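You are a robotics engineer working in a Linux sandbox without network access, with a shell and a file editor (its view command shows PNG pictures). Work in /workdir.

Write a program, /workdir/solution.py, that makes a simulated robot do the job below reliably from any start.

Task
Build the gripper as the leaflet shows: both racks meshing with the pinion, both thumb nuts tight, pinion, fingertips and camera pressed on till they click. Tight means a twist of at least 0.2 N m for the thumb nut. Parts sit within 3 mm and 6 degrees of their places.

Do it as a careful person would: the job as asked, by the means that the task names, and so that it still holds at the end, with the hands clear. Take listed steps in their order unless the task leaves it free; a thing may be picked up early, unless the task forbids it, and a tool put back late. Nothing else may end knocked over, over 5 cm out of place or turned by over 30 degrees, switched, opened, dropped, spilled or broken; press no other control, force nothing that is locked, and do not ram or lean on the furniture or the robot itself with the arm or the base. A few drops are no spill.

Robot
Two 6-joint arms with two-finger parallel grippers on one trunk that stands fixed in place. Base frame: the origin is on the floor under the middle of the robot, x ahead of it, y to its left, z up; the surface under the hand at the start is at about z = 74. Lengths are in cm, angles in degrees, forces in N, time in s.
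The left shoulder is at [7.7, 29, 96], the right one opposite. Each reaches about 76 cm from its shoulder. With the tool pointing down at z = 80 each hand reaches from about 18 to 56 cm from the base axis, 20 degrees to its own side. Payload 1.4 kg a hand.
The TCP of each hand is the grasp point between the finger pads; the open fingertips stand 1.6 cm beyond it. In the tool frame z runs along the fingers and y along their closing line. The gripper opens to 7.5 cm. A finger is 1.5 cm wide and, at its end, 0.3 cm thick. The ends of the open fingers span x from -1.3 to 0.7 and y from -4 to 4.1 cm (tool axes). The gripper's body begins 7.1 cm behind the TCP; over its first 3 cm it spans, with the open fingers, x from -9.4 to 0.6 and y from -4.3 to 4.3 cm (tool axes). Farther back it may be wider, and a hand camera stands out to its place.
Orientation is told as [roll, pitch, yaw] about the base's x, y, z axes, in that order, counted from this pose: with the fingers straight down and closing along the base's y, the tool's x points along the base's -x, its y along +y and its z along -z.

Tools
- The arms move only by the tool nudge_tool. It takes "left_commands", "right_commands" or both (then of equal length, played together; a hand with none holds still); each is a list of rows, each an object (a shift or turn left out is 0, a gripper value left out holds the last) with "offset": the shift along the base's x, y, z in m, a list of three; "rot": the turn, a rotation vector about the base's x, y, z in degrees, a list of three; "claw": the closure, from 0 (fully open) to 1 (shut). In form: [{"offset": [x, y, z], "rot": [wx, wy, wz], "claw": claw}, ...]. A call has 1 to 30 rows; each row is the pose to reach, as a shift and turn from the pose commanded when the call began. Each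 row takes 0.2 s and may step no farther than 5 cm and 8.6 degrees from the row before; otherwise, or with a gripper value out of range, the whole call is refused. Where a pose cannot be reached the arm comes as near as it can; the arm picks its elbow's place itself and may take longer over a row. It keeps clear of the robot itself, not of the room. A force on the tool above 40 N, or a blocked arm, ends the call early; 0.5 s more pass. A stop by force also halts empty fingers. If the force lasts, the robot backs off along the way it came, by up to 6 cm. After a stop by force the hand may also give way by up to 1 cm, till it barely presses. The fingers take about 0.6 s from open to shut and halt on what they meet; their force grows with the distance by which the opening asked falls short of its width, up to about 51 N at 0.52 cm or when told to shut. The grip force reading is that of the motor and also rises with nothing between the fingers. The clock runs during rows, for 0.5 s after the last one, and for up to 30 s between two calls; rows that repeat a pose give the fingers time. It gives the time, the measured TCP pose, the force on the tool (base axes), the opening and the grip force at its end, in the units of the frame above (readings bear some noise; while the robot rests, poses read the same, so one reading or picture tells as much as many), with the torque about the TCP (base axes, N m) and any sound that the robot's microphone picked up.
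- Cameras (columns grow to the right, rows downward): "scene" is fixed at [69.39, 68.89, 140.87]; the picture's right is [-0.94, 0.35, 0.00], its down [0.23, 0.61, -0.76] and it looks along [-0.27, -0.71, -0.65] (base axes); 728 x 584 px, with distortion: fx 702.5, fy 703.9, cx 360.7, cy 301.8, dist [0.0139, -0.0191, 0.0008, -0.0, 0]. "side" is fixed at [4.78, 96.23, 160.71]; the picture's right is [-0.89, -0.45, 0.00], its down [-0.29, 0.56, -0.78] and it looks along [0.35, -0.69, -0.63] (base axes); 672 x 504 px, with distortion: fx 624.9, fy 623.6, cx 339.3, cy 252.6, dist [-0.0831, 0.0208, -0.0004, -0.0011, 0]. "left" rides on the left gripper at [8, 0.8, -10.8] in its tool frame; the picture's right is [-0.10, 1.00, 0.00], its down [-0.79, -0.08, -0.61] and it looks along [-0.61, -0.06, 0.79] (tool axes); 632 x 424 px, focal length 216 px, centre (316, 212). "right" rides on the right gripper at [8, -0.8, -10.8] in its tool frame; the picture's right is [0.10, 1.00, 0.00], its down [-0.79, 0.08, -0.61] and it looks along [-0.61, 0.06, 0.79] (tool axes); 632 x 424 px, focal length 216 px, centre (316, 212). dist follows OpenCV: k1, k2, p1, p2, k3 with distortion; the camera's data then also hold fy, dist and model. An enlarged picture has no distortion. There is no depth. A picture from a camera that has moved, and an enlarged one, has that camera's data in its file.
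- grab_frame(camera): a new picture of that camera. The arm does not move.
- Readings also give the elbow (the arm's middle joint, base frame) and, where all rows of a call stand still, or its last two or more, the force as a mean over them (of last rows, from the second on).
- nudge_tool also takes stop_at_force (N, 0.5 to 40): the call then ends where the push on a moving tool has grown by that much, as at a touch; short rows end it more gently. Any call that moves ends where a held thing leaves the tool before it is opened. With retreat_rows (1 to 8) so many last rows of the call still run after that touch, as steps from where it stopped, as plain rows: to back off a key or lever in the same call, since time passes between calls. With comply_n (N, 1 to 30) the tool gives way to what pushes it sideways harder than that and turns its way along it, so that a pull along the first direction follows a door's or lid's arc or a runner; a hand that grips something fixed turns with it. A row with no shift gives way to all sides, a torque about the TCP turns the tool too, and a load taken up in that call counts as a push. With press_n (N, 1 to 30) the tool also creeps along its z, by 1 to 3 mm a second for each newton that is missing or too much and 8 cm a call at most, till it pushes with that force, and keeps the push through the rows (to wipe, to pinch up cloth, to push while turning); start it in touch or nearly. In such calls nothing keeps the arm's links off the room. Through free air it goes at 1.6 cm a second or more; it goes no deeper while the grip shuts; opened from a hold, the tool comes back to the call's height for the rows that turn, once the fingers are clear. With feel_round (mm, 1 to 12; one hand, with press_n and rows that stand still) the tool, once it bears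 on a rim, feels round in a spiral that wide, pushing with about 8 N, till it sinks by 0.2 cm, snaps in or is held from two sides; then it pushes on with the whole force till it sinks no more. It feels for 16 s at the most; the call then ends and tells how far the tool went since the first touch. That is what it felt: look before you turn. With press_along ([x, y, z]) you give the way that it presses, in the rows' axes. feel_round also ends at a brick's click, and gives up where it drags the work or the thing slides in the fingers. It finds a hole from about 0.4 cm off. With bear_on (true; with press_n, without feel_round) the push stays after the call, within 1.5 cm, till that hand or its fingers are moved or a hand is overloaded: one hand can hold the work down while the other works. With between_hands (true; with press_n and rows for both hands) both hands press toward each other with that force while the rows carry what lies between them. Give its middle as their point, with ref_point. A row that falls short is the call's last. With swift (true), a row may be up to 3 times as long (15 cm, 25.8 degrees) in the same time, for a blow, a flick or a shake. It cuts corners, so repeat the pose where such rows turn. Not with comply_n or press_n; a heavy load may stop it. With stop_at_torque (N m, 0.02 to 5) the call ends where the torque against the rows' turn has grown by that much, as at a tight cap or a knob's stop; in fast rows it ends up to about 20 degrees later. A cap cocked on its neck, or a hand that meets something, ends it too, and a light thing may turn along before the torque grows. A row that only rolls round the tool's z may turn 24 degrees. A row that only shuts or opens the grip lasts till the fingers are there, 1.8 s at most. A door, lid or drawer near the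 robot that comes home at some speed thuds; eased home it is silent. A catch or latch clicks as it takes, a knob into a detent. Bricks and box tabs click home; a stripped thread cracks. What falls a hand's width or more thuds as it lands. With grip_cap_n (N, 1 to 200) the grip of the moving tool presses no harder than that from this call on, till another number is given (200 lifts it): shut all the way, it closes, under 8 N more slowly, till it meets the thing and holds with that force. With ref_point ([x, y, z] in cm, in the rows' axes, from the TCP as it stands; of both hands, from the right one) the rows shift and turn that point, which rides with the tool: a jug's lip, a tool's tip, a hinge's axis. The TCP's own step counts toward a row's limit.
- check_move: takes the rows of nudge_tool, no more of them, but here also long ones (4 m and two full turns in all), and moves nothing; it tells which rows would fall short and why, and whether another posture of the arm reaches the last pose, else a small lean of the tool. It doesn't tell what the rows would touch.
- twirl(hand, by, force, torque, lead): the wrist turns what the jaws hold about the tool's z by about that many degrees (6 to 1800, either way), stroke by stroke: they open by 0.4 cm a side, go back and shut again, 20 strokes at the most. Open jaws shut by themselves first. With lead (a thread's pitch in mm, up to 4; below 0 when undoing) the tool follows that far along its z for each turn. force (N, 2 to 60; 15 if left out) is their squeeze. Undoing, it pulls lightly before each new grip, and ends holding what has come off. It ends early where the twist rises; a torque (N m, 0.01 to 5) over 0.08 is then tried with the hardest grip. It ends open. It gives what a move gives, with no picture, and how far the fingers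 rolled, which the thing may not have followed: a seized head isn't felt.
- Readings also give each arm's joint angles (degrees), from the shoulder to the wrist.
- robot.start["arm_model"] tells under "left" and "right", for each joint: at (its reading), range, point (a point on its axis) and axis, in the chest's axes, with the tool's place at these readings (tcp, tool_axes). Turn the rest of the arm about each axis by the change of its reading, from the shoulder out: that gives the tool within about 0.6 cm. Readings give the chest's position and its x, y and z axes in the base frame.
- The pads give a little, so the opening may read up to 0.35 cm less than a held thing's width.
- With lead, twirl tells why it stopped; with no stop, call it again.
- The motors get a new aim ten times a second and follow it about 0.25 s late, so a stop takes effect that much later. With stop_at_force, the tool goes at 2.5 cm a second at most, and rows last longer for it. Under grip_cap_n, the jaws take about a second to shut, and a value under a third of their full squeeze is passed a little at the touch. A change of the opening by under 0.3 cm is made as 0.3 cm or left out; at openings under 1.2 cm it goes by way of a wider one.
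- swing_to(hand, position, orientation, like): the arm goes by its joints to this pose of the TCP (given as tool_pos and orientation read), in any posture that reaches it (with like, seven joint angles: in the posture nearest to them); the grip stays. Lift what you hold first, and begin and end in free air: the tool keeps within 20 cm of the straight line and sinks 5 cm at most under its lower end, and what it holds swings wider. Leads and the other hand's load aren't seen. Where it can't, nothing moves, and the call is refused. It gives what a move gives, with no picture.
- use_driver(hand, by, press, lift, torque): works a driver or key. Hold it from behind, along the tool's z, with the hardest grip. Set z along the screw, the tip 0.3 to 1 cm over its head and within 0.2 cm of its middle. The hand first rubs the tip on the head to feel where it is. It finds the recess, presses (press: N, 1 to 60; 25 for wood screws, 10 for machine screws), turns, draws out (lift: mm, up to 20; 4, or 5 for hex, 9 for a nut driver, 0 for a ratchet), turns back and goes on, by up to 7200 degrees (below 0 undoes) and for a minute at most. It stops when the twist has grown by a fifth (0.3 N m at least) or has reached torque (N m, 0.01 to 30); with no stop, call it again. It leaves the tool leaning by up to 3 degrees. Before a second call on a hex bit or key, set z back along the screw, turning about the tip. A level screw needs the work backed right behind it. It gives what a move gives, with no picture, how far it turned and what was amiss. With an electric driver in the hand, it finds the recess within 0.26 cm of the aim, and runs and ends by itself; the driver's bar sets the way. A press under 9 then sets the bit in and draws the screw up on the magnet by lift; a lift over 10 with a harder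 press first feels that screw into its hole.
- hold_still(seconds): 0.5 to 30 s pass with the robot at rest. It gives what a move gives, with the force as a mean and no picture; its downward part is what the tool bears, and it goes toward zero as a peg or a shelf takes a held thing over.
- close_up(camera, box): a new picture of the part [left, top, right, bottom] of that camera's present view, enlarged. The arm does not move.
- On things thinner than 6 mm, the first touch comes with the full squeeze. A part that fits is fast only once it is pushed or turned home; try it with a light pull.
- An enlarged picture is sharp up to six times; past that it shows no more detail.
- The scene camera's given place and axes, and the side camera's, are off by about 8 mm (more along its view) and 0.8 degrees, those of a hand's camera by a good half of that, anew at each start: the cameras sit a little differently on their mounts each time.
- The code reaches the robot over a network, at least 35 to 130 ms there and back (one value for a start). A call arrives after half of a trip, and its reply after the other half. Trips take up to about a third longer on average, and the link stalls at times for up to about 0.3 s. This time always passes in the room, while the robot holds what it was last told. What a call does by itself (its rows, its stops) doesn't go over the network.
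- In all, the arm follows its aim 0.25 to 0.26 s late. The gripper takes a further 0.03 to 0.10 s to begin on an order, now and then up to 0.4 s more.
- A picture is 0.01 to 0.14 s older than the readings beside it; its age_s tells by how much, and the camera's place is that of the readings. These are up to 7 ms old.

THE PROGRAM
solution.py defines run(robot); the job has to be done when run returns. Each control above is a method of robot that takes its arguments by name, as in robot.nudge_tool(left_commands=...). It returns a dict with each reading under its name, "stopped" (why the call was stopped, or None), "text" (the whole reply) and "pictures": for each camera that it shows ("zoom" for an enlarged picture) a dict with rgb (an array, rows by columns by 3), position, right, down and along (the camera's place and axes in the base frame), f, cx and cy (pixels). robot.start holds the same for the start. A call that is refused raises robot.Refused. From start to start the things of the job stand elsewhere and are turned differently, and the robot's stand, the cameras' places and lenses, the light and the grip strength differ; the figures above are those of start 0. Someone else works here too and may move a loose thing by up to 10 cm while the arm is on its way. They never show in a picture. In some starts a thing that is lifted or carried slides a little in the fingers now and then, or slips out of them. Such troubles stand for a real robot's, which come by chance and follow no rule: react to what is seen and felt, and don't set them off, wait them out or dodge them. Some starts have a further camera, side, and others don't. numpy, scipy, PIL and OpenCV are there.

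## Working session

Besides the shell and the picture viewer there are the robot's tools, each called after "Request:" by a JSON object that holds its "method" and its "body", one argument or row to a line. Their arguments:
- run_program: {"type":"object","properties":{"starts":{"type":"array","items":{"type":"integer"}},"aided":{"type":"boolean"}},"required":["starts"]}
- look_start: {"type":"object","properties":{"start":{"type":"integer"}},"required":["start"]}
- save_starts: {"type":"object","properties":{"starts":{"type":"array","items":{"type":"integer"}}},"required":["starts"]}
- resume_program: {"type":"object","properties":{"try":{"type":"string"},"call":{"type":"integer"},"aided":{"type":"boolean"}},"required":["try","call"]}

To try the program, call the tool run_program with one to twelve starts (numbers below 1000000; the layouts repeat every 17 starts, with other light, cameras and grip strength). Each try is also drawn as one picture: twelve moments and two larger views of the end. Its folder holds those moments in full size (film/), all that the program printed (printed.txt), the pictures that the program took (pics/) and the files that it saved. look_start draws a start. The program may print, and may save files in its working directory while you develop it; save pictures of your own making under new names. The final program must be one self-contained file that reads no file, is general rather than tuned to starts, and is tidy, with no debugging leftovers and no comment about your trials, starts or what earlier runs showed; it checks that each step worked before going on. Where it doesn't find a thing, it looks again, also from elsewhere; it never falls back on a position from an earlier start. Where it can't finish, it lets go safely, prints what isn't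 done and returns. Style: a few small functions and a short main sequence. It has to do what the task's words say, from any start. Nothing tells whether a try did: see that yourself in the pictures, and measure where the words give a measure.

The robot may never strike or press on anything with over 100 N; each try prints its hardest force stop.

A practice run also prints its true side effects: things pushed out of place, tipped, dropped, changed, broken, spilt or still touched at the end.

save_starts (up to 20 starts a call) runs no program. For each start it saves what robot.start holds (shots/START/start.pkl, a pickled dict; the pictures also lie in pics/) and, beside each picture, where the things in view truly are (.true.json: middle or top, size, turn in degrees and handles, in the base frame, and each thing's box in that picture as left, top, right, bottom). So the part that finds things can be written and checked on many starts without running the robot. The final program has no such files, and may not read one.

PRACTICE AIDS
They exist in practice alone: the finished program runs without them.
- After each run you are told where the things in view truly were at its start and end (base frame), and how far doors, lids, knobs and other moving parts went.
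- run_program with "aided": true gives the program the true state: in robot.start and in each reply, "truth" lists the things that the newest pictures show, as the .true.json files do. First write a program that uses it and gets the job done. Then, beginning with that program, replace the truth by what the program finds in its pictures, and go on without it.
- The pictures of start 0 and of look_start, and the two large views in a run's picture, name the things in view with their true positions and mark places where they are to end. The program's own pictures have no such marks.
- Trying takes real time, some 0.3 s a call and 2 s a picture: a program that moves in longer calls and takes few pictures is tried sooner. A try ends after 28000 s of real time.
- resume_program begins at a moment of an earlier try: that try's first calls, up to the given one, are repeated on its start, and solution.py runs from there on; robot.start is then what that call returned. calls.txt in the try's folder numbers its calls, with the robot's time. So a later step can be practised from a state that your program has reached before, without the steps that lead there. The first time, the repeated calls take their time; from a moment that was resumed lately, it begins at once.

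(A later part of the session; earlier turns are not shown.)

```bash
cd /workdir && cat src/a_geo.py src/b_vis.py
```

```text
"""Builds the gripper of the leaflet from the parts that lie on the table.

The hand cameras fit edge models of the parts, first to find them, then to line the held part up
with its seat. Lengths are in cm and angles in radians; poses are 4 x 4 matrices.
"""
from collections import Counter
from functools import cache
from itertools import islice, product

import cv2
import numpy as np
from scipy.optimize import least_squares
from scipy.spatial import ConvexHull
from scipy.spatial.distance import cdist
from scipy.spatial.transform import Rotation

X, Y, Z = np.eye(3)
DEG = np.pi / 180
TABLE = 74.0


class Trouble(Exception):
    """A step did not work out."""


# ---------------------------------------------------------------- poses

def unit(v):
    return v / (np.linalg.norm(v, axis=-1, keepdims=True) + 1e-12)


def pose(at=(0, 0, 0), turn=(0, 0, 0)):
    """The pose with this position and rotation vector (or rotation matrix)."""
    turn = np.asarray(turn, float)
    T = np.eye(4)
    T[:3, :3] = turn if turn.ndim == 2 else cv2.Rodrigues(turn)[0]
    T[:3, 3] = at
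    return T


def spin(degrees, axis=Z):
    return pose(turn=degrees * DEG * axis)


def inv(T):
    return pose(-T[:3, :3].T @ T[:3, 3], T[:3, :3].T)


def apply(T, points):
    return points @ T[:3, :3].T + T[:3, 3]


def rotvec(R):
    return Rotation.from_matrix(R[:3, :3]).as_rotvec()


def change(A, B):
    """Shift and turn from pose A to pose B, in A's axes."""
    D = inv(A) @ B
    return np.r_[D[:3, 3], rotvec(D)]


def error(A, B):
    """Shift and turn from pose A to pose B, in the base axes."""
    return np.r_[B[:3, 3] - A[:3, 3], rotvec(B[:3, :3] @ A[:3, :3].T)]


def raised(T, height):
    return pose(height * Z) @ T


def level(T):
    """The pose turned by the least angle that brings its steepest axis upright."""
    k = np.abs(T[2, :3]).argmax()
    axis = T[:3, k] * np.sign(T[2, k])
    return pose(T[:3, 3], spin(np.arccos(min(axis[2], 1)) / DEG, unit(np.cross(axis, Z)))[:3, :3] @ T[:3, :3])


def turned(axis, angle, v):
    """Vectors v turned about one axis, each by its own angle."""
    c, s = np.cos(angle)[..., None], np.sin(angle)[..., None]
    return v * c + np.cross(axis, v) * s + axis * (v @ axis)[..., None] * (1 - c)


def angle_about(axis, a, b):
    return np.arctan2(np.cross(a, b) @ axis, (a * b).sum(-1) - (a @ axis) * (b @ axis))


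# ---------------------------------------------------------------- shapes of the parts

def rect(x0, x1, y0, y1):
    return np.array([[x0, y0], [x1, y0], [x1, y1], [x0, y1]], float)


def ring(r, n, x=0, y=0):
    a = np.arange(n) * 2 * np.pi / n
    return np.c_[x + r * np.cos(a), y + r * np.sin(a)]


class Shape:
    """A thing as convex solids and as points along its edges.

    A row of `points` holds the centre of the edge's rounding, the edge's direction, the normals of
    its two faces, the rounding's radius, and whether the edge shows only as an outline.
    """

    def __init__(self, step=0.08):
        self.step, self.points, self.solids, self.planes = step, np.zeros((0, 14)), [], []

    def edge(self, a, b, n1, n2, round_=0, outline=False):
        a, b, n1, n2 = (np.array(v, float) for v in (a, b, n1, n2))
        length = np.linalg.norm(b - a)
        spare = 0 if outline else min(round_ + 0.03, length / 4)
        n = max(1, round((length - 2 * spare) / self.step))
        along = spare + (length - 2 * spare) * (np.arange(n)[:, None] + 0.5) / n
        centres = a + unit(b - a) * along - round_ * (n1 + n2) / (1 + n1 @ n2)
        rest = np.tile(np.r_[unit(b - a), n1, n2, round_, outline], (n, 1))
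        self.points = np.vstack([self.points, np.c_[centres, rest]])
        return self

    def rim(self, corners, z, up=1, side=1, round_=0, closed=True):
        """A level polygon of edges; `up` -1 on an underside, `side` -1 round a hole."""
        for a, b in zip(corners if closed else corners[:-1], np.roll(corners, -1, 0)):
            self.edge([*a, z], [*b, z], up * Z, side * unit(np.cross([*(b - a), 0], Z)), round_)
        return self

    def circle(self, r, z, x=0, y=0, up=1, side=1, round_=0):
        n = max(16, round(2 * np.pi * r / self.step))
        out, top = np.c_[ring(1, n), np.zeros(n)], np.tile(up * Z, (n, 1))
        centres = [x, y, z] + out * r - round_ * (top + side * out)
        rows = np.c_[centres, np.cross(Z, out), top, side * out, np.full(n, round_), np.zeros(n)]
        self.points = np.vstack([self.points, rows])
        return self

    def uprights(self, corners, z0, z1, round_=0, outline=False):
        normals = unit(np.cross(np.c_[np.roll(corners, -1, 0) - corners, np.zeros(len(corners))], Z))
        for p, n1, n2 in zip(corners, np.roll(normals, 1, 0), normals):
            self.edge([*p, z0], [*p, z1], n1, n2, round_, outline)
        return self

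    def prism(self, corners, z0, z1):
        return self.hull([[*p, z] for z in (z0, z1) for p in corners])

    def box(self, x0, x1, y0, y1, z0, z1, round_=0, foot=False):
        corners = rect(x0, x1, y0, y1)
        self.rim(corners, z1, round_=round_).uprights(corners, z0, z1, round_)
        cut = 0.6 * round_ * (round_ > 0.07)
        self.hull([[x - dx * np.sign(x - corners[:, 0].mean()), y - dy * np.sign(y - corners[:, 1].mean()), z]
                   for x, y in corners for dx, dy, z in ((0, cut, z0), (cut, 0, z0), (0, cut, z1 - cut), (cut, 0, z1 - cut), (cut, cut, z1))])
        return self.rim(corners, z0, -1, round_=round_) if foot else self

    def rod(self, r, z0, z1, x=0):
        return self.uprights(rect(x - r, x + r, -r, r), z0, z1, r, True).prism(ring(r, 12, x), z0, z1)

    def hull(self, vertices):
        self.solids.append(np.array(vertices, float))
        self.planes.append(np.unique(ConvexHull(vertices).equations.round(5), axis=0))
        self.vertices = np.vstack(self.solids)
        self.middle = (self.vertices.min(0) + self.vertices.max(0)) / 2
        self.radius = np.linalg.norm(self.vertices - self.middle, axis=1).max()
        return self

    def distance(self, points):
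        """Roughly how far outside the shape these points lie."""
        return np.min([(points @ planes[:, :3].T + planes[:, 3]).max(-1) for planes in self.planes], 0)


def body_shape():
    s = Shape(0.12).box(-6.6, 6.6, -2.9, 2.9, 0, 3.14)
    s.rim(rect(-1.06, 3.06, -1.05, 1.05), 3.14, side=-1).rim(rect(-3.65, 4.42, -2.41, -1.34), 3.14, side=-1)
    s.rim(np.array([[3.65, 2.41], [-4.42, 2.41], [-4.42, 1.34], [3.2, 1.34]]), 3.14, side=-1, closed=False)
    for x in (-5.2, 5.2):
        s.rod(0.295, 3.14, 7.4, x).circle(0.2, 7.5, x)
    return s.box(-1.39, 1.39, -4.8, -2.8, 0, 1.72).box(-0.59, 0.59, -4.2, -3.66, 1.72, 2.82, 0.03)


def servo_shape():
    s = Shape().box(-1, 3, -1, 1, 0, 3.75, 0.06, True).box(-1.7, 3.7, -0.9, 0.9, 2.8, 3.05, 0.03, True)
    for x, y in product((-1.4, 3.41), (-0.5, 0.5)):
        s.circle(0.205, 3.05, x, y)
    return s.rod(0.66, 3.75, 3.9).circle(0.66, 3.9).rod(0.29, 3.9, 4.33).circle(0.22, 4.4)


def pinion_shape():
    s = Shape(0.06)
    for k, side in product(range(16), (1, -1)):
        flank = np.array([[1.02, -0.158 * side, 0], [1.35, -0.054 * side, 0]])[::side]
        s.rim(apply(spin(22.5 * k), flank)[:, :2], 1.0, closed=False)
    return s.prism(ring(1.35, 16), 0, 1.0).rod(0.38, 1.0, 1.7).circle(0.285, 1.79)


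def bearing_shape():
    s = Shape(0.06).rod(1.1, 0.04, 0.64).circle(1.1, 0.64).circle(1.1, 0.04, up=-1)
    return s.circle(0.922, 0.68).circle(0.568, 0.68)


def rack_shape():
    s = Shape().box(-3.2, 3.2, -0.486, 0.486, 0, 2.69, 0.04, True)
    s.box(1.22, 2.36, -0.405, 0.405, 2.6, 4.81, 0.06)
    for x, side in product(-3.007 + 0.4712 * np.arange(11), (1, -1)):
        s.rim(np.array([[x + 0.16 * side, 0.486], [x + 0.042 * side, 0.83]])[::side], 2.69, closed=False)
    return s.prism(rect(-3.15, 1.85, 0.4, 0.8), 1.83, 2.69)


def spacer_shape():
    s = Shape(0.05).rod(0.7, 0, 2.3).circle(0.7, 2.3, round_=0.03).circle(0.7, 0, up=-1, round_=0.03)
    return s.circle(0.33, 2.24, side=-1).circle(0.33, 0.06, up=-1, side=-1)


def cover_shape():
    s = Shape(0.12).box(-6.6, 6.6, -2.9, 2.9, 0, 0.65, foot=True).circle(1.18, 0.65, side=-1)
    for k in (1, -1):
        s.circle(0.36, 0.65, k * 5.2, side=-1).rim(k * rect(-3.85, -0.55, 1.37, 2.35), 0.65, side=-1)
    return s


def nut_shape():
    s = Shape(0.06).rod(1.25, 0.49, 1.2).circle(1.25, 1.2).circle(1.25, 0.49, up=-1)
    return s.circle(1.15, 1.3).circle(0.32, 1.3, side=-1).prism(ring(0.8, 12), 0, 1.3)


def finger_shape():
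    s = Shape().box(-0.95, 0.95, -0.75, 2.76, 0, 1.6, 0.02, True)
    s.rim(rect(-0.635, 0.635, -0.435, 0.435), 1.6, side=-1)
    return s.box(-0.645, 0.645, 0.99, 2.76, 1.5, 3.97, 0.06).box(-0.4, 0.4, 1.085, 2.66, 3.9, 6.0, 0.06)


def tip_shape():
    sleeve = rect(-0.745, 0.745, -1.145, 1.145)
    s = Shape(0.05).rim(sleeve, 0, -1).uprights(sleeve, 0, 2.05).prism(sleeve, 0, 2.05)
    s.rim(sleeve[:2], 2.04, closed=False).rim(sleeve[2:], 2.04, closed=False).rim(rect(-0.43, 0.43, -0.83, 0.83), 0, -1, -1)
    return s.box(-0.745, 0.745, -1.145, 1.145, 2.11, 2.5, 0.17)


def camera_shape():
    sleeve = rect(-1.105, 1.105, -0.8, 0.8)
    s = Shape(0.06).rim(sleeve, 0, -1).uprights(sleeve, 0, 1.15).prism(sleeve, 0, 1.15)
    s.rim(rect(-0.63, 0.63, -0.33, 0.33), 0, -1, -1).box(-1.1, 1.1, -0.795, 0.795, 1.15, 2.6, 0.08)
    return s.rod(0.585, 2.6, 3.17).circle(0.585, 3.21, round_=0.04)


def jaws_shape(gap):
    """The robot's two fingers in the tool frame."""
    s = Shape(0.1)
    for k in (1, -1):
        def line(xs, thickness=(0, 0, 0)):
            return [np.array([x, k * (gap / 2 + t), z]) for x, t, z in zip(xs, thickness, (1.53, -1.19, -4.3))]
        front, back = line((0.61, 0.66, 0.66)), line((-0.59, -2.57, -4.33))
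        outer = line((0.66, 0.64, 0.64), (0.26, 0.76, 2.03))
        for i in (0, 1):
            s.edge(*back[i:i + 2], -k * Y, [-0.8, 0, 0.6]).edge(*front[i:i + 2], -k * Y, X, outline=True)
            s.edge(*outer[i:i + 2], X, unit(np.array([-0.1, k, 0.4])))
            s.hull(front[i:i + 2] + outer[i:i + 2] + back[i:i + 2] + [back[i] + k * 0.25 * Y, back[i + 1] + k * 0.5 * Y])
        s.edge(front[0], back[0], -k * Y, Z).edge(front[0], outer[0], X, Z)
        s.prism(rect(-9.4, 0.7, *sorted((k * gap / 2, k * (gap / 2 + 2.6)))), -7.1, -4.3)
    return s.prism(rect(-9.4, 1.0, -6, 6), -10, -6.4)


SHAPES = dict(body=body_shape(), servo=servo_shape(), pinion=pinion_shape(), bearing=bearing_shape(),
              rack=rack_shape(), spacer=spacer_shape(), cover=cover_shape(), nut=nut_shape(),
              finger=finger_shape(), tip=tip_shape(), camera=camera_shape())
STANDS = dict(bearing=(1.2, Shape().rod(1.7, -1.2, -0.75).rod(0.6, -0.75, 0).rod(0.35, 0, 0.5)),
              cover=(1.4, Shape().box(-5.4, 5.4, -3.6, 3.6, -1.4, -0.9).box(-4, -2.8, -3.5, 3.5, -0.9, 0)
                     .box(2.8, 4, -3.5, 3.5, -0.9, 0)))
# ---------------------------------------------------------------- fitting shapes to pictures

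class Picture:
    """A camera's picture, with the camera's pose in the base frame."""

    def __init__(self, data, camera=None):
        self.rgb = data["rgb"]
        self.f, self.centre = data["f"], np.array([data["cx"], data["cy"]]) - 0.5
        self.size = np.array(self.rgb.shape[1::-1])
        axes = Rotation.from_matrix(np.array([data["right"], data["down"], data["along"]]).T)
        self.camera = pose(data["position"], axes.as_matrix()) if camera is None else camera
        self.smooth = cv2.GaussianBlur(self.rgb.astype(np.float32), (0, 0), 0.8)
        self.blockers, self.maps = [], {}

    def pixels(self, points):
        local = apply(inv(self.camera), points)
        return local[..., :2] / np.maximum(local[..., 2:], 0.1) * self.f + self.centre

    def on_plane(self, uv, z):
        """Where the rays through these pixels meet the level plane at height z."""
        uv = np.asarray(uv, float)
        rays = np.concatenate([(uv - self.centre) / self.f, np.ones_like(uv[..., :1])], -1) @ self.camera[:3, :3].T
        return self.camera[:3, 3] + rays * (z - self.camera[2, 3]) / np.minimum(rays[..., 2:], -1e-3)

    def hides(self, points, blockers):
        """Which points lie behind one of the (shape, pose, margin) blockers."""
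        hidden = np.zeros(len(points), bool)
        for shape, T, margin in blockers:
            start = apply(inv(T), points)
            ray = apply(inv(T), self.camera[:3, 3]) - start
            for planes in shape.planes:
                rate = planes[:, :3] @ ray.T
                t = (margin - planes[:, 3:] - planes[:, :3] @ start.T) / np.where(rate == 0, 1e-9, rate)
                hidden |= np.where(rate < 0, t, 0).max(0) < np.where(rate >= 0, t, 1).min(0)
        return hidden

    def edges(self, shape, T, blockers=(), every=1):
        """The shape's edge points that are in sight: in the base frame, as pixels, and their normals there."""
        E = shape.points[::every]
        centre, along, n1, n2 = E[:, :3], E[:, 3:6], E[:, 6:9], E[:, 9:12]
        view = unit(apply(inv(T), self.camera[:3, 3]) - centre)
        front1, front2 = (n1 * view).sum(1) > 0, (n2 * view).sum(1) > 0
        grazing = unit(np.cross(along, view))
        grazing *= np.sign((grazing * (n1 + n2)).sum(1))[:, None]
        points = apply(T, centre + E[:, 12:13] * np.where((front1 ^ front2)[:, None], grazing, unit(n1 + n2)))
        uv = self.pixels(points)
        seen = ((front1 ^ front2) | (front1 & front2 & (E[:, 13] == 0))) & ((uv > 3) & (uv < self.size - 4)).all(1)
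        seen[seen] = ~self.hides(points[seen], [(shape, T, -0.025), *self.blockers, *blockers])
        points, uv = points[seen], uv[seen]
        d = unit(self.pixels(points + 0.01 * along[seen] @ T[:3, :3].T) - uv)
        return points, uv, np.c_[d[:, 1], -d[:, 0]]

    def steps(self, uv, normals, reach):
        """How far along each normal the likeliest colour step lies, and how much it counts."""
        s = np.arange(-int(reach) - 3, int(reach) + 4.0)
        grid = uv[:, None] + s[:, None] * normals[:, None]
        across = np.c_[-normals[:, 1], normals[:, 0]][:, None]
        profile = sum(cv2.remap(self.smooth, (grid + k * across).astype(np.float32), None, cv2.INTER_LINEAR,
                                borderMode=cv2.BORDER_REPLICATE) for k in (-1.5, 0, 1.5)) / 3
        slope = np.linalg.norm(profile[:, 2:] - profile[:, :-2], axis=2) / 2
        slope *= np.sqrt(130 / (profile[:, 1:-1].mean((1, 2))[:, None] + 30))
        s, a, b, c = s[2:-2], slope[:, :-2], slope[:, 1:-1], slope[:, 2:]
        merit = np.where((b >= a) & (b > c) & (b > 1.5), b / (b + 6), 0) * np.exp(-0.5 * (s / (0.6 * reach)) ** 2)
        best = np.arange(len(uv)), merit.argmax(1)
        a, b, c = a[best], b[best], c[best]
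        fraction = np.clip(0.5 * (a - c) / np.minimum(a - 2 * b + c, -1e-6), -0.5, 0.5)
        return s[best[1]] + fraction, np.where(merit[best] > 0, b / (b + 6), 0)

    def fit(self, shapes, T, spread, reaches=(12, 8, 5, 3, 2, 2), blockers=(), prior=None, axes=None):
        """Refines the pose T of a rigid group of (shape, pose in the group); gives it with a score from 0 to 1.

        `spread` tells how far it may shift and turn from the prior, along the group's or the given axes.
        """
        prior = T if prior is None else prior
        frame = np.kron(np.eye(2), np.eye(3) if axes is None else axes[:3, :3].T @ T[:3, :3])
        stiffness = frame.T @ np.diag(1 / np.square(spread)) @ frame
        for reach in reaches:
            placed = [(shape, T @ at, 0.02) for shape, at in shapes]
            found = [self.edges(shape, at, [*blockers, *placed[:i], *placed[i + 1:]], 1 + (reach > 6))
                     for i, (shape, at, _) in enumerate(placed)]
            points, uv, normals = (np.vstack(column) for column in zip(*found))
            if len(points) < 12:
                return T, 0.0
            offset, weight = self.steps(uv, normals, reach)
            local = apply(inv(self.camera), points)
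            g = normals * self.f / local[:, 2:]
            g = np.c_[g, -(g * local[:, :2]).sum(1) / local[:, 2]] @ self.camera[:3, :3].T @ T[:3, :3]
            J, x = np.c_[g, np.cross(apply(inv(T), points), g)], np.zeros(6)
            for width in (reach, 0.6 * reach, 0.4 * reach):
                w = weight / (1 + ((offset - J @ x) / width) ** 2) ** 2 / (1 + 0.3 * reach) ** 2
                x = np.linalg.solve(J.T @ (J * w[:, None]) + stiffness, J.T @ (w * offset) + stiffness @ change(T, prior))
            T = T @ pose(x[:3], x[3:])
        return T, float(np.mean(weight * (np.abs(offset - J @ x) < 1.3)))

    def evidence(self, shape, T, blockers):
        """The length of the shape's edges that the picture bears out, less that of the others."""
        points, uv, normals = self.edges(shape, T, blockers)
        if len(points) < 12:
            return 0.0
        offset, weight = self.steps(uv, normals, 2)
        reach = 2.5 * shape.step
        crowd = (1 - cdist(uv, uv) * apply(inv(self.camera), points)[:, 2] / self.f / reach).clip(0).sum(1)
        return float(((weight * (np.abs(offset) < 1.3) - 0.25) / crowd).sum() * reach)

    def edge_maps(self, scale):
        """How strongly the shrunken picture shows an edge, for each of twelve directions."""
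        if scale not in self.maps:
            small = cv2.resize(self.smooth, None, fx=1 / scale, fy=1 / scale, interpolation=cv2.INTER_AREA)
            small = cv2.GaussianBlur(small, (0, 0), 0.6)
            gain = np.sqrt(130 / (small.mean(2, keepdims=True) + 30))
            gx, gy = (cv2.Sobel(small, -1, k, 1 - k, scale=1 / 8) * gain for k in (1, 0))
            maps = []
            for c, s in ring(1, 24)[:12]:
                g = np.linalg.norm(gx * c + gy * s, axis=2) - 1.5 * np.linalg.norm(gy * c - gx * s, axis=2)
                maps.append(cv2.GaussianBlur((g.clip(0) / (g.clip(0) + 6)).astype(np.float32), (0, 0), 0.8))
            self.maps[scale] = np.array(maps)
        return self.maps[scale]

    def slide(self, shapes, T, reach, blockers=(), level_=False):
        """Shifts the group across the view (or along the table) by up to `reach` to where its edges match best."""
        placed = [(shape, T @ at, 0.02) for shape, at in shapes]
        found = [self.edges(shape, at, [*blockers, *placed[:i], *placed[i + 1:]], 2)
                 for i, (shape, at, _) in enumerate(placed)]
        points, uv, normals = (np.vstack(column) for column in zip(*found))
        if len(points) < 8:
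            return T, 0.0
        depth = apply(inv(self.camera), points)[:, 2].mean()
        scale = int(np.clip(np.ptp(uv, axis=0).max() / 45, 2, 6))
        r = int(reach * self.f / depth / scale) + 1
        maps = np.pad(self.edge_maps(scale), ((0, 0), (r + 1, r + 1), (r + 1, r + 1)))
        k = np.round(np.arctan2(normals[:, 1], normals[:, 0]) * 12 / np.pi).astype(int) % 12
        u, v = np.round((uv + 0.5) / scale + 0.5).astype(int).T
        match = np.lib.stride_tricks.sliding_window_view(maps, (2 * r + 1, 2 * r + 1), (1, 2))[k, v, u].mean(0)
        moved = (np.array(np.unravel_index(match.argmax(), match.shape))[::-1] - r) * scale
        middle = points.mean(0)
        if level_:
            shift = self.on_plane(self.pixels(middle) + moved, middle[2]) - middle
        else:
            shift = self.camera[:3, :2] @ moved * depth / self.f
        return pose(shift) @ T, float(match.max())

    def silhouette(self, placed, scale=1):
        """Which pixels of the shrunken picture these (shape, pose, ...) cover."""
        mask = np.zeros(self.size[::-1] // scale, np.uint8)
        for shape, T, *_ in placed:
            for solid in shape.solids:
                corners = (self.pixels(apply(T, solid)) + 0.5) / scale - 0.5
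                cv2.fillConvexPoly(mask, cv2.convexHull((corners.clip(-5000, 5000) * 8).astype(np.int32)), 1, shift=3)
        return mask

    def hues(self):
        """How much green there is against red and against blue."""
        logs = np.log(cv2.GaussianBlur(self.smooth, (0, 0), 0.5 + self.f / 1000) + 4)
        return logs[..., 1] - logs[..., 0], logs[..., 1] - logs[..., 2]

    def mat(self):
        """Which pixels show the green mat."""
        if "mat" not in self.maps:
            against_red, against_blue = self.hues()
            green = self.maps["mat"] = (against_red > 0.13) & (against_blue > 0.04)
            if green.mean() > 0.02:
                bright = self.smooth[..., 1] > 0.22 * np.median(self.smooth[green, 1])
                green &= bright & (against_red > 0.42 * np.median(against_red[green]))
        return self.maps["mat"].astype(np.uint8)

    def on_grid(self, mask, points):
        """The mask's values where these points show in it; 0 outside the picture."""
        return cv2.remap(mask.astype(np.float32), self.pixels(points).clip(-9, 9999).astype(np.float32), None, cv2.INTER_LINEAR)

    def cut_out(self, shapes, T, standing, reach):
        """Shifts the shapes along the table by up to `reach`, to where they cover best what stands out from it."""
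        scale = self.size[0] // standing.shape[1]
        mask = self.silhouette([(shape, T) for shape in shapes], scale)
        band = cv2.dilate(mask, np.ones((7, 7), np.uint8)) - mask
        x, y, w, h = cv2.boundingRect(band)
        if mask.sum() < 10 or band.sum() < 10:
            return T, 0.0
        middle = apply(T, shapes[0].middle)
        r = int(reach * self.f / apply(inv(self.camera), middle)[2] / scale) + 1
        pattern = (mask / mask.sum() - band / band.sum())[y:y + h, x:x + w].astype(np.float32)
        match = cv2.matchTemplate(np.pad(standing, r)[y:y + h + 2 * r, x:x + w + 2 * r], pattern, cv2.TM_CCORR)
        _, best, _, at = cv2.minMaxLoc(match)
        return pose(self.on_plane(self.pixels(middle) + scale * (np.array(at) - r), middle[2]) - middle) @ T, best / 2


def alone(name):
    return [(SHAPES[name], np.eye(4))]
```

```bash
cd /workdir && cat src/c_arm.py src/d_world.py
```

```text
# ---------------------------------------------------------------- the arms

JOINTS = [0, 1, 3, 4, 5, 6]
DOWN = spin(180, Y)
FRICTION = np.array([0.3, 1.2, 0.7, 0.6, 0.72, 0.65]) * DEG
LEAST_STEP = np.array([0.25, 0.65, 0.35, 0.45, 0.22, 0.3]) * DEG
KICK, KICK_YIELD = np.array([0.5, 2.8, 1.2, 1.05, 0.7, 0.7]) * DEG, np.array([0.35, 0.5, 0.35, 0.4, 0.33, 0.33])
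STIFFNESS = np.array([80, 80, 80, 40, 10, 10]) * 100.0
LOWEST = np.array([-90, -90, 20, -90, 15, -180]) * DEG
OPEN = 7.5


def tool_pose(at, yaw=0, lean=0):
    """Fingers down at this point; the hand then leans toward its camera's side by `lean` degrees."""
    return pose(at) @ spin(yaw) @ spin(-lean, Y) @ DOWN


class Arm:
    """One arm with its hand and camera. Joint angles are the motors' readings; poses are true ones."""

    def __init__(self, robot, side):
        self.robot, self.side = robot, side
        model, chest = robot.start["arm_model"][side], np.round(robot.start["chest position"], 1)
        self.home, self.limits = np.radians(model["at"])[JOINTS], np.radians(model["range"])[JOINTS]
        self.pivots, self.axes = np.array(model["point"])[JOINTS] + chest, unit(np.array(model["axis"])[JOINTS])
        self.home_tool = pose(model["tcp"] + chest, Rotation.from_matrix(np.array(model["tool_axes"]).T).as_matrix())
        self.bias, self.sounds, self.held, self.adrift = np.zeros(6), "", None, False
        self.read(robot.start)
        self.lens = Picture(robot.start["pictures"][side])
        self.mount = inv(self.chain(self.q)[0]) @ self.lens.camera
        self.aim, self.opening = self.chain(self.q)[0], OPEN

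    def chain(self, q):
        """The tool's pose and its Jacobian for these angles of the links."""
        T, axes, pivots = np.eye(4), [], []
        for axis, pivot, angle in zip(self.axes, self.pivots, q - self.home):
            axes.append(T[:3, :3] @ axis)
            pivots.append(apply(T, pivot))
            R = cv2.Rodrigues(axis * angle)[0]
            T = T @ pose(pivot - R @ pivot, R)
        T = T @ self.home_tool
        return T, np.c_[np.cross(axes, T[:3, 3] - pivots), axes].T

    def tool(self, q=None):
        return self.chain((self.q if q is None else q) + self.bias)[0]

    def jacobian(self):
        return self.chain(self.q + self.bias)[1]

    def angles(self, T):
        """Joint angles for a stack of tool poses, in closed form; nan where the arm is too short."""
        (a0, n, _, _, a4, a5), (p0, p1, p2, p3, p4, p5) = self.axes, self.pivots
        wrist0 = p4 + a4 * ((p5 - p4) @ a4)
        R = T[..., :3, :3] @ self.home_tool[:3, :3].T
        wrist = R @ (wrist0 - self.home_tool[:3, 3]) + T[..., :3, 3]
        d0 = angle_about(a0, wrist0 - p0, wrist - p0)
        roll_axis = turned(a0, -d0, R @ a5)
        yaw_axis = unit(np.cross(n, roll_axis)) * np.sign(np.cross(n, a5) @ a4)
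        pitch = angle_about(n, a4, yaw_axis)
        d4 = angle_about(a4, a5, turned(n, -pitch, roll_axis))
        d5 = -angle_about(a5, a4, (turned(a0, d0, yaw_axis)[..., None, :] @ R)[..., 0, :])
        reach = p0 + turned(a0, -d0, wrist - p0) - turned(n, pitch, wrist0 - p3) - p1
        upper, fore = p2 - p1, p3 - p2
        cosine = ((reach ** 2).sum(-1) - upper @ upper - fore @ fore) / 2 / np.sqrt((upper @ upper) * (fore @ fore))
        d2 = np.arccos(np.where(np.abs(cosine) < 1, cosine, np.nan)) - angle_about(n, upper, fore)
        d1 = angle_about(n, upper + turned(n, d2, fore), reach)
        q = self.home + np.stack([d0, d1, d2, pitch - d1 - d2, d4, d5], -1) - self.bias
        return (q + np.pi) % (2 * np.pi) - np.pi

    def room(self, q):
        """The least angle that the joints have left before their ends, in degrees."""
        low = np.maximum(self.limits[:, 0], LOWEST)
        return np.nan_to_num(np.minimum(q - low, self.limits[:, 1] - q).min(-1) / DEG, nan=-99)

    def solve(self, T):
        q = self.angles(T)
        if self.room(q) < -3:
            raise Trouble(f"the {self.side} arm cannot reach")
        F, J = self.chain(q + self.bias)
        return (q + np.linalg.solve(J, error(F, T))).clip(*(self.limits + [0.3 * DEG, -0.3 * DEG]).T)

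    def lifted(self, q, height):
        """A posture near q with the tool at least this high, as far as the arm's length allows."""
        goal, weights = self.tool(q), np.array([1, 1, 3, 6, 6, 6])
        if goal[2, 3] > height - 0.1:
            return q
        goal[2, 3] = height
        for _ in range(6):
            T, J = self.chain(q + self.bias)
            q = q + np.linalg.lstsq(np.vstack([J * weights[:, None], 6 * np.eye(6)]),
                                    np.r_[error(T, goal) * weights, np.zeros(6)], rcond=None)[0]
            q = q.clip(np.maximum(self.limits[:, 0] + DEG, LOWEST), self.limits[:, 1] - DEG)
        return q

    def read(self, reply):
        """Takes the readings over; the tool's pose makes the coarsely given joint angles finer."""
        q = np.radians(reply[self.side + "_joint angles"])[JOINTS]
        turn = Rotation.from_euler("xyz", reply[self.side + "_orientation"], degrees=True).as_matrix()
        self.reading = pose(reply[self.side + "_tool_pos"], turn) @ DOWN
        F, J = self.chain(q)
        weights = np.array([0.1, 0.1, 0.1, 1, 1, 1])
        self.q = q + np.linalg.lstsq(np.vstack([J * weights[:, None], np.eye(6)]),
                                     np.r_[error(F, self.reading) * weights, np.zeros(6)], rcond=None)[0]
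        self.gap, self.reply = reply[self.side + "_finger_gap"], reply
        self.sounds += str(reply.get("heard", ""))

    def rows(self, path, pace=1.0):
        """The motors' aims along a path of joint angles, with as many in between as the step limits ask."""
        aims, last = [], self.aim
        for q in path:
            step = error(last, self.chain(q)[0])
            n = int(max(np.linalg.norm(step[:3]) / 4.5, np.linalg.norm(step[3:]) / (8 * DEG)) / pace) + 1
            aims += [pose(last[:3, 3] + step[:3] * k / n, pose(turn=step[3:] * k / n)[:3, :3] @ last[:3, :3])
                     for k in range(1, n + 1)]
            last = aims[-1]
        return aims

    def commands(self, aims):
        steps = [error(self.aim, aim) for aim in aims]
        return {self.side + "_commands": [dict(offset=(s[:3] / 100).tolist(), rot=(s[3:] / DEG).tolist(),
                                               claw=float(np.clip(1 - self.opening / OPEN, 0, 1))) for s in steps]}

    def play(self, path, pace=1.0, **options):
        aims = self.rows(path, pace)
        for k in range(0, len(aims), 30):
            reply = self.robot.nudge_tool(**self.commands(aims[k:k + 30]), **options)
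            self.aim = aims[k:k + 30][-1]
            self.read(reply)
            if reply["stopped"] or "out of reach" in reply["text"]:
                self.aim = self.reading
                if "now the measured one" not in reply["text"]:
                    self.anchor()
                raise Trouble(f"the {self.side} arm was stopped: {reply['stopped'] or 'out of reach'}")

    def rest(self):
        """Takes the strain off the joints."""
        self.play([self.q])

    def anchor(self):
        """Makes the motors' aim known again, in free air."""
        angles = Rotation.from_matrix((self.reading @ DOWN)[:3, :3]).as_euler("xyz", degrees=True)
        self.aim = self.reading
        try:
            self.read(self.robot.swing_to(hand=self.side, position=self.aim[:3, 3].tolist(), orientation=angles.tolist()))
            self.adrift = False
        except self.robot.Refused:
            self.adrift = True

    def open_to(self, gap, **options):
        self.opening = min(gap, OPEN)
        self.play([self.q] * 2, **options)

    def follow(self, path, pace=1.0, **options):
        """Goes along a path of joint angles, leading each joint by the lag that its friction causes."""
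        path = np.array([self.q, *path])
        moves = np.diff(path, axis=0)
        total = np.abs(moves).sum(0)
        lead = FRICTION * np.clip(moves / (np.abs(moves).max(0) * 0.15 + 1e-9), -1, 1) * np.clip(total / (0.3 * DEG), 0, 1)
        self.play([path[0] + lead[0], *(path[1:] + lead), path[-1] + lead[-1], path[-1]], pace, **options)

    def round_about(self, start, point, degrees, step, sink=0.0):
        """The joints' path that turns the hand from pose `start` about the upright line through a point."""
        return [self.solve(pose(point - sink * s * Z) @ spin(degrees * s) @ pose(-point) @ start)
                for s in np.linspace(0, 1, int(abs(degrees) / step) + 2)]

    def line(self, T, step=1.5):
        """Moves the tool straight to T."""
        start = self.tool()
        way = error(start, T)
        n = int(max(np.linalg.norm(way[:3]) / step, np.linalg.norm(way[3:]) / (6 * DEG))) + 1
        self.follow([self.solve(pose(start[:3, 3] + way[:3] * k / n, pose(turn=way[3:] * k / n)[:3, :3] @ start[:3, :3]))
                     for k in range(1, n + 1)])

    def rise(self, height):
        """Lifts the tool straight up, as far as the arm's length allows."""
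        self.follow([self.lifted(self.q, self.tool()[2, 3] + up) for up in np.linspace(0, height, int(height / 1.2) + 2)[1:]])

    def settle(self, T, tolerance=(0.15, 0.15, 0.12)):
        """Works off what friction has left of the way to T, with the outer joints alone as it gets less."""
        for tries in range(5):
            miss = error(self.tool(), T)
            if np.all(np.abs(miss[:3]) < tolerance) and np.linalg.norm(miss[3:]) < 1.5 * DEG:
                return
            weights = np.array([1, 1, 1, 8, 8, 8])
            J, free = self.jacobian() * weights[:, None], np.ones(6, bool)
            while free.any():
                step = np.zeros(6)
                step[free] = np.linalg.lstsq(J[:, free], miss * weights, rcond=None)[0]
                share = np.where(free, np.abs(step) / LEAST_STEP, 9)
                if share.min() > 0.75:
                    break
                free[share.argmin()] = False
            step = np.sign(step) * np.maximum(np.abs(step), LEAST_STEP) * free
            self.play([self.q + step + np.sign(step) * FRICTION] * 3 + [self.q + step])

    def pulse(self, step):
        """Turns joints by less than their friction lets them follow, with one short kick."""
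        kick = np.sign(step) * (KICK + np.abs(step) / KICK_YIELD)
        self.play([self.q + np.where(np.abs(step) > 0.03 * DEG, kick, 0), self.q + step])

    def miss(self, part, target, round_):
        """What the shoulder (joint 1) and the wrist's joints lack to bring the held part to the target."""
        at = self.tool() @ part
        J = self.jacobian()
        J[:3] += np.cross(J[3:].T, at[:3, 3] - self.tool()[:3, 3]).T
        rows, joints = ([0, 1, 2], [1, 3, 4]) if round_ else ([0, 1, 2, 5], [1, 3, 4, 5])
        step = np.zeros(6)
        step[joints] = np.linalg.solve(J[np.ix_(rows, joints)], error(at, target)[rows])
        return step, error(at, target) - J[:, 1] * step[1]

    def trim(self, part, target, round_, tolerance=0.035):
        """Sets the wrist so that the shoulder alone will bring the held part to the target."""
        for tries in range(12):
            step, miss = self.miss(part, target, round_)
            if np.abs(miss[:2]).max() < tolerance + 0.003 * tries and (round_ or abs(miss[5]) < 0.35 * DEG):
                break
            step[1] = 0
            self.pulse(step.clip(-0.8 * DEG, 0.8 * DEG))
        return tries

    def dip(self, depth):
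        """Lowers the tool (or raises it) with the shoulder alone, so that the other joints stay stuck."""
        step = np.eye(6)[1] * -depth / self.jacobian()[2, 1]
        lead = np.sign(step) * FRICTION * 1.15
        self.play([self.q + lead + step * s for s in (0, 0.4, 0.7, 1, 1)] + [self.q + step])

    def load(self, point, force):
        """By how much the motors have to lead the joints to push straight down on a point with this force."""
        J = self.jacobian()
        lead = -force * (J[2] + np.cross(J[3:].T, point - self.tool()[:3, 3])[:, 2]) / STIFFNESS
        return lead + FRICTION * np.clip(lead / FRICTION, -1, 1) * [0, 1, 0.5, 0, 0, 0]

    def press(self, point, force):
        lead = self.load(point, force)
        self.play([self.q + lead * s for s in (0.25, 0.5, 0.75, 1, 1, 1)])
        log("press", force, self.reply[self.side + "_wrist_force"], self.sounds)
        self.rest()

    def look(self, points=None, margin=0.5):
        """A picture of the hand camera: the whole view, or enlarged round these points."""
        self.lens.camera = self.tool() @ self.mount
        if points is None:
            data = self.robot.grab_frame(camera=self.side)["pictures"][self.side]
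        else:
            uv, size = self.lens.pixels(points), self.lens.size
            depth = max(apply(inv(self.lens.camera), points)[:, 2].mean(), 5)
            half = size / 2 * np.clip(((np.ptp(uv, axis=0) + 2 * margin * self.lens.f / depth) / size).max(), 1 / 6, 0.99)
            middle = ((uv.min(0) + uv.max(0)) / 2).clip(half, size - half)
            box = np.r_[middle - half, middle + half].round().astype(int).tolist()
            data = self.robot.close_up(camera=self.side, box=box)["pictures"]["zoom"]
        picture = Picture(data, self.lens.camera)
        picture.blockers = [(jaws_shape(self.gap), self.tool(), 0.04)]
        return picture

    def find_mount(self):
        """Finds from its view of the open fingers how the camera sits on the hand."""
        picture = self.look(apply(self.tool(), np.array([[0, -5.5, 1.5], [0, 5.5, 1.5], [0, -5.5, -3.5], [0, 5.5, -3.5]])), 1)
        picture.blockers, jaws = [], [(jaws_shape(self.gap), np.eye(4))]
        T = picture.slide(jaws, self.tool(), 1.3)[0]
        T, score = picture.fit(jaws, T, [0.5] * 3 + [0.007] * 3, (16, 12, 8, 5, 3, 2, 2), prior=self.tool())
        if score > 0.5:
            self.mount = inv(T) @ picture.camera
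        return score > 0.5
# ---------------------------------------------------------------- what stands on the table

CELL = 0.5
GRID = np.stack(np.meshgrid(np.arange(0, 100, CELL), np.arange(-80, 80, CELL), [TABLE], indexing="ij"), -1)[:, :, 0]


@cache
def hand_points(gap):
    """Points on the hand, its camera and its wrist in the tool frame, and the room that each needs."""
    points = []
    for z in (1.55, 1.0, 0.4, -0.3, -1.2, -2.2, -3.2, -4.3, -5.6, -7.1):
        back = np.interp(z, (-5.6, -4.3, -1.2, 1.55), (-9.4, -4.33, -2.57, -0.6))
        thick = np.interp(z, (-5.6, -4.3, -1.2, 1.55), (2.6, 2.0, 0.76, 0.28))
        for x, k in product(np.linspace(back, 0.66, int((0.66 - back) / (0.75 - 0.1 * z)) + 2), (1, -1)):
            points += [(x, k * (gap / 2 + t), z) for t in (0, thick)]
    points += product(np.linspace(-9.4, 0.6, 8), np.linspace(-4.6, 4.6, 7), (-7.1,))
    points += [(-4.4 + x, y, z) for z in range(-9, -25, -2) for x, y in ring(3.1 if z > -16 else 4.8, 12)]
    down, along = np.array([-0.79, 0, -0.61]), np.array([-0.61, 0, 0.79])
    points += [[8, y, -10.8] + a * down + b * along for y, a, b in product((-2, -0.7, 0.7, 2), (-1.2, 0, 1.2), (0, -2.3))]
    points += [(x, 0, -12) for x in range(1, 8)]
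    points = np.array(points)
    return points, np.clip(0.07 * (1.55 - points[:, 2]), 0, 0.6)


def off_board(points):
    """How far these points are from the board that carries the arms."""
    outside = np.stack([points[..., 0] - 14.3, np.abs(points[..., 2] - 87.5) - 2.5])
    return np.linalg.norm(outside.clip(0), axis=0) + outside.max(0).clip(max=0)


def leeway(arm, q, points):
    """How far these points of the hand keep from where the robot, going by its motors, would stop the arm."""
    return off_board(apply(arm.chain(q)[0], points)).min() - 2.7


class Thing:
    """A part or a stand with its pose; a held part has its pose in the tool frame, and the width that is held."""

    def __init__(self, name, T, shape=None, width=None):
        self.name, self.T, self.shape, self.width = name, T, shape or SHAPES[name], width

    @property
    def middle(self):
        return apply(self.T, self.shape.middle)

    @property
    def top(self):
        return apply(self.T, self.shape.vertices)[:, 2].max()


class Table:
    """The loose parts, the body with the parts built in so far, and whatever else is in the way."""

    def __init__(self, arms):
        self.arms, self.loose, self.stands = arms, [], []
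        self.lost, self.trying, self.shunned = None, None, []  # a lost part's last place; (arm, tool pose) tried and failed
        self.body, self.built = None, [("body", np.eye(4))]
        self.mat, self.heights = np.ones(GRID.shape[:2], np.uint8), np.zeros(GRID.shape[:2])

    def things(self, but=None):
        built = [Thing(name, self.body @ at) for name, at in self.built] if self.body is not None else []
        return [thing for thing in self.loose + self.stands + built if thing is not but]

    def add(self, thing):
        self.loose.append(thing)
        if thing.name in STANDS and thing.T[2, 2] > 0.9 and thing.T[2, 3] > TABLE + 0.7:
            self.stands.append(Thing("stand", thing.T, STANDS[thing.name][1]))

    def blockers(self, point, but=None):
        """The things that may hide something near the point."""
        return [(thing.shape, thing.T, 0.1) for thing in self.things(but)
                if np.linalg.norm(thing.middle - point) < 16 and thing not in self.stands]

    def assembly(self):
        return [(SHAPES[name], at) for name, at in self.built]

    def seat(self):
        """Where the next part of the leaflet goes, in the base frame."""
        name, parent, at = STEPS[len(self.built) - 1]
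        if name == "rack":
            at = at @ pose(PITCH_RADIUS * rotvec(self.built[2][1])[2] * X)
        return self.body @ self.built[parent][1] @ at

    def cell(self, points):
        index = np.round((points[..., :2] - GRID[0, 0, :2]) / CELL).astype(int).clip(0, np.array(self.mat.shape) - 1)
        return index[..., 0], index[..., 1]

    def votes(self, pictures, things=()):
        """For each cell, the share of the pictures that show neither the mat there nor one of these things."""
        seen, taken = 0.05, 0.0
        for picture in pictures:
            known = picture.silhouette([*picture.blockers, *((thing.shape, thing.T) for thing in things)])
            clear = 1 - cv2.dilate(known, np.ones((9, 9)))
            weight = (np.linalg.norm(GRID - picture.camera[:3, 3], axis=-1) / 35).clip(1) ** -4
            seen += weight * picture.on_grid(clear, GRID + 0.8 * Z)
            taken += weight * picture.on_grid(clear & cv2.dilate(1 - picture.mat(), np.ones((3, 3))), GRID + 0.8 * Z)
        return taken / seen, seen > 0.1

    def chart(self, pictures):
        """Maps the mat; what stands beyond it, like the leaflet, is taken to rise steeply from its edge."""
        share, seen = self.votes(pictures)
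        near, sure = (cv2.morphologyEx(((share > least) | ~seen).astype(np.uint8), cv2.MORPH_OPEN, np.ones((21, 21)))
                      for least in (0.25, 0.5))
        self.mat = 1 - cv2.dilate(near, np.ones((5, 5)))
        self.heights = (2.5 * CELL * cv2.distanceTransform(sure, cv2.DIST_L2, 3)).clip(0, 25) * (GRID[..., 0] > 48)

    def clearance(self, points, room, things):
        """How much more than the room they need the points keep from the table and from these things."""
        least = (points[:, 2] - room - TABLE - self.heights[self.cell(points)]).min() + 0.1
        for thing in things:
            near = np.linalg.norm(points - thing.middle, axis=1) < thing.shape.radius + 3
            if near.any():
                least = min(least, (thing.shape.distance(apply(inv(thing.T), points[near])) - room[near]).min())
        return least

    def travel(self, arm, T):
        """Takes the hand with its load to pose T, in an arc just high enough to clear all things."""
        points, room = hand_points(max(arm.gap, arm.opening))
        if arm.held:
            extra = apply(arm.held.T, arm.held.shape.points[::6, :3])
            points, room = np.vstack([points, extra]), np.r_[room, np.zeros(len(extra))]
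        things, goal, ways = self.things(), arm.solve(T), []
        needed = min(2.0, *(self.clearance(apply(end, points), room, things) - 0.3 for end in (arm.tool(), T)))
        aside = min(1.0, *(leeway(arm, end, points) - 0.1 for end in (arm.q, goal)))
        lowest = min(arm.tool()[2, 3], T[2, 3])
        for height in lowest + np.array([0, 2, 4, 7, 10, 14, 18, 22]):
            corners = [arm.q, arm.lifted(arm.q, height), arm.lifted(goal, height), goal]
            path = [a + (b - a) * s for a, b in zip(corners, corners[1:]) if np.any(a != b)
                    for s in np.linspace(0, 1, int((np.abs(b - a) * [1.5, 1.5, 1, 1, 1, 0.6]).max() / (4.5 * DEG)) + 2)[1:]]
            spare = min((min(self.clearance(apply(arm.tool(q), points), room, things) - needed, leeway(arm, q, points) - aside)
                         for q in path), default=1)
            ways.append((spare, path or [goal]))
            if spare > 0:
                break
        log("travel", arm.side, len(ways), ways[-1][0]) if ways[-1][0] <= 0 else None
        arm.follow(max(ways, key=lambda way: way[0])[1])
        if arm.adrift:
            arm.anchor()

    def make_way(self, worker=None):
        """Sends every arm but the worker to its own side, clear of the work."""
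        for arm in self.arms:
            side = 1 if arm.side == "left" else -1
            away = tool_pose([20, side * 54, TABLE + 24], side * 60, 10)
            if arm is not worker and np.linalg.norm(arm.tool()[:3, 3] - away[:3, 3]) > 8:
                self.travel(arm, away)
```

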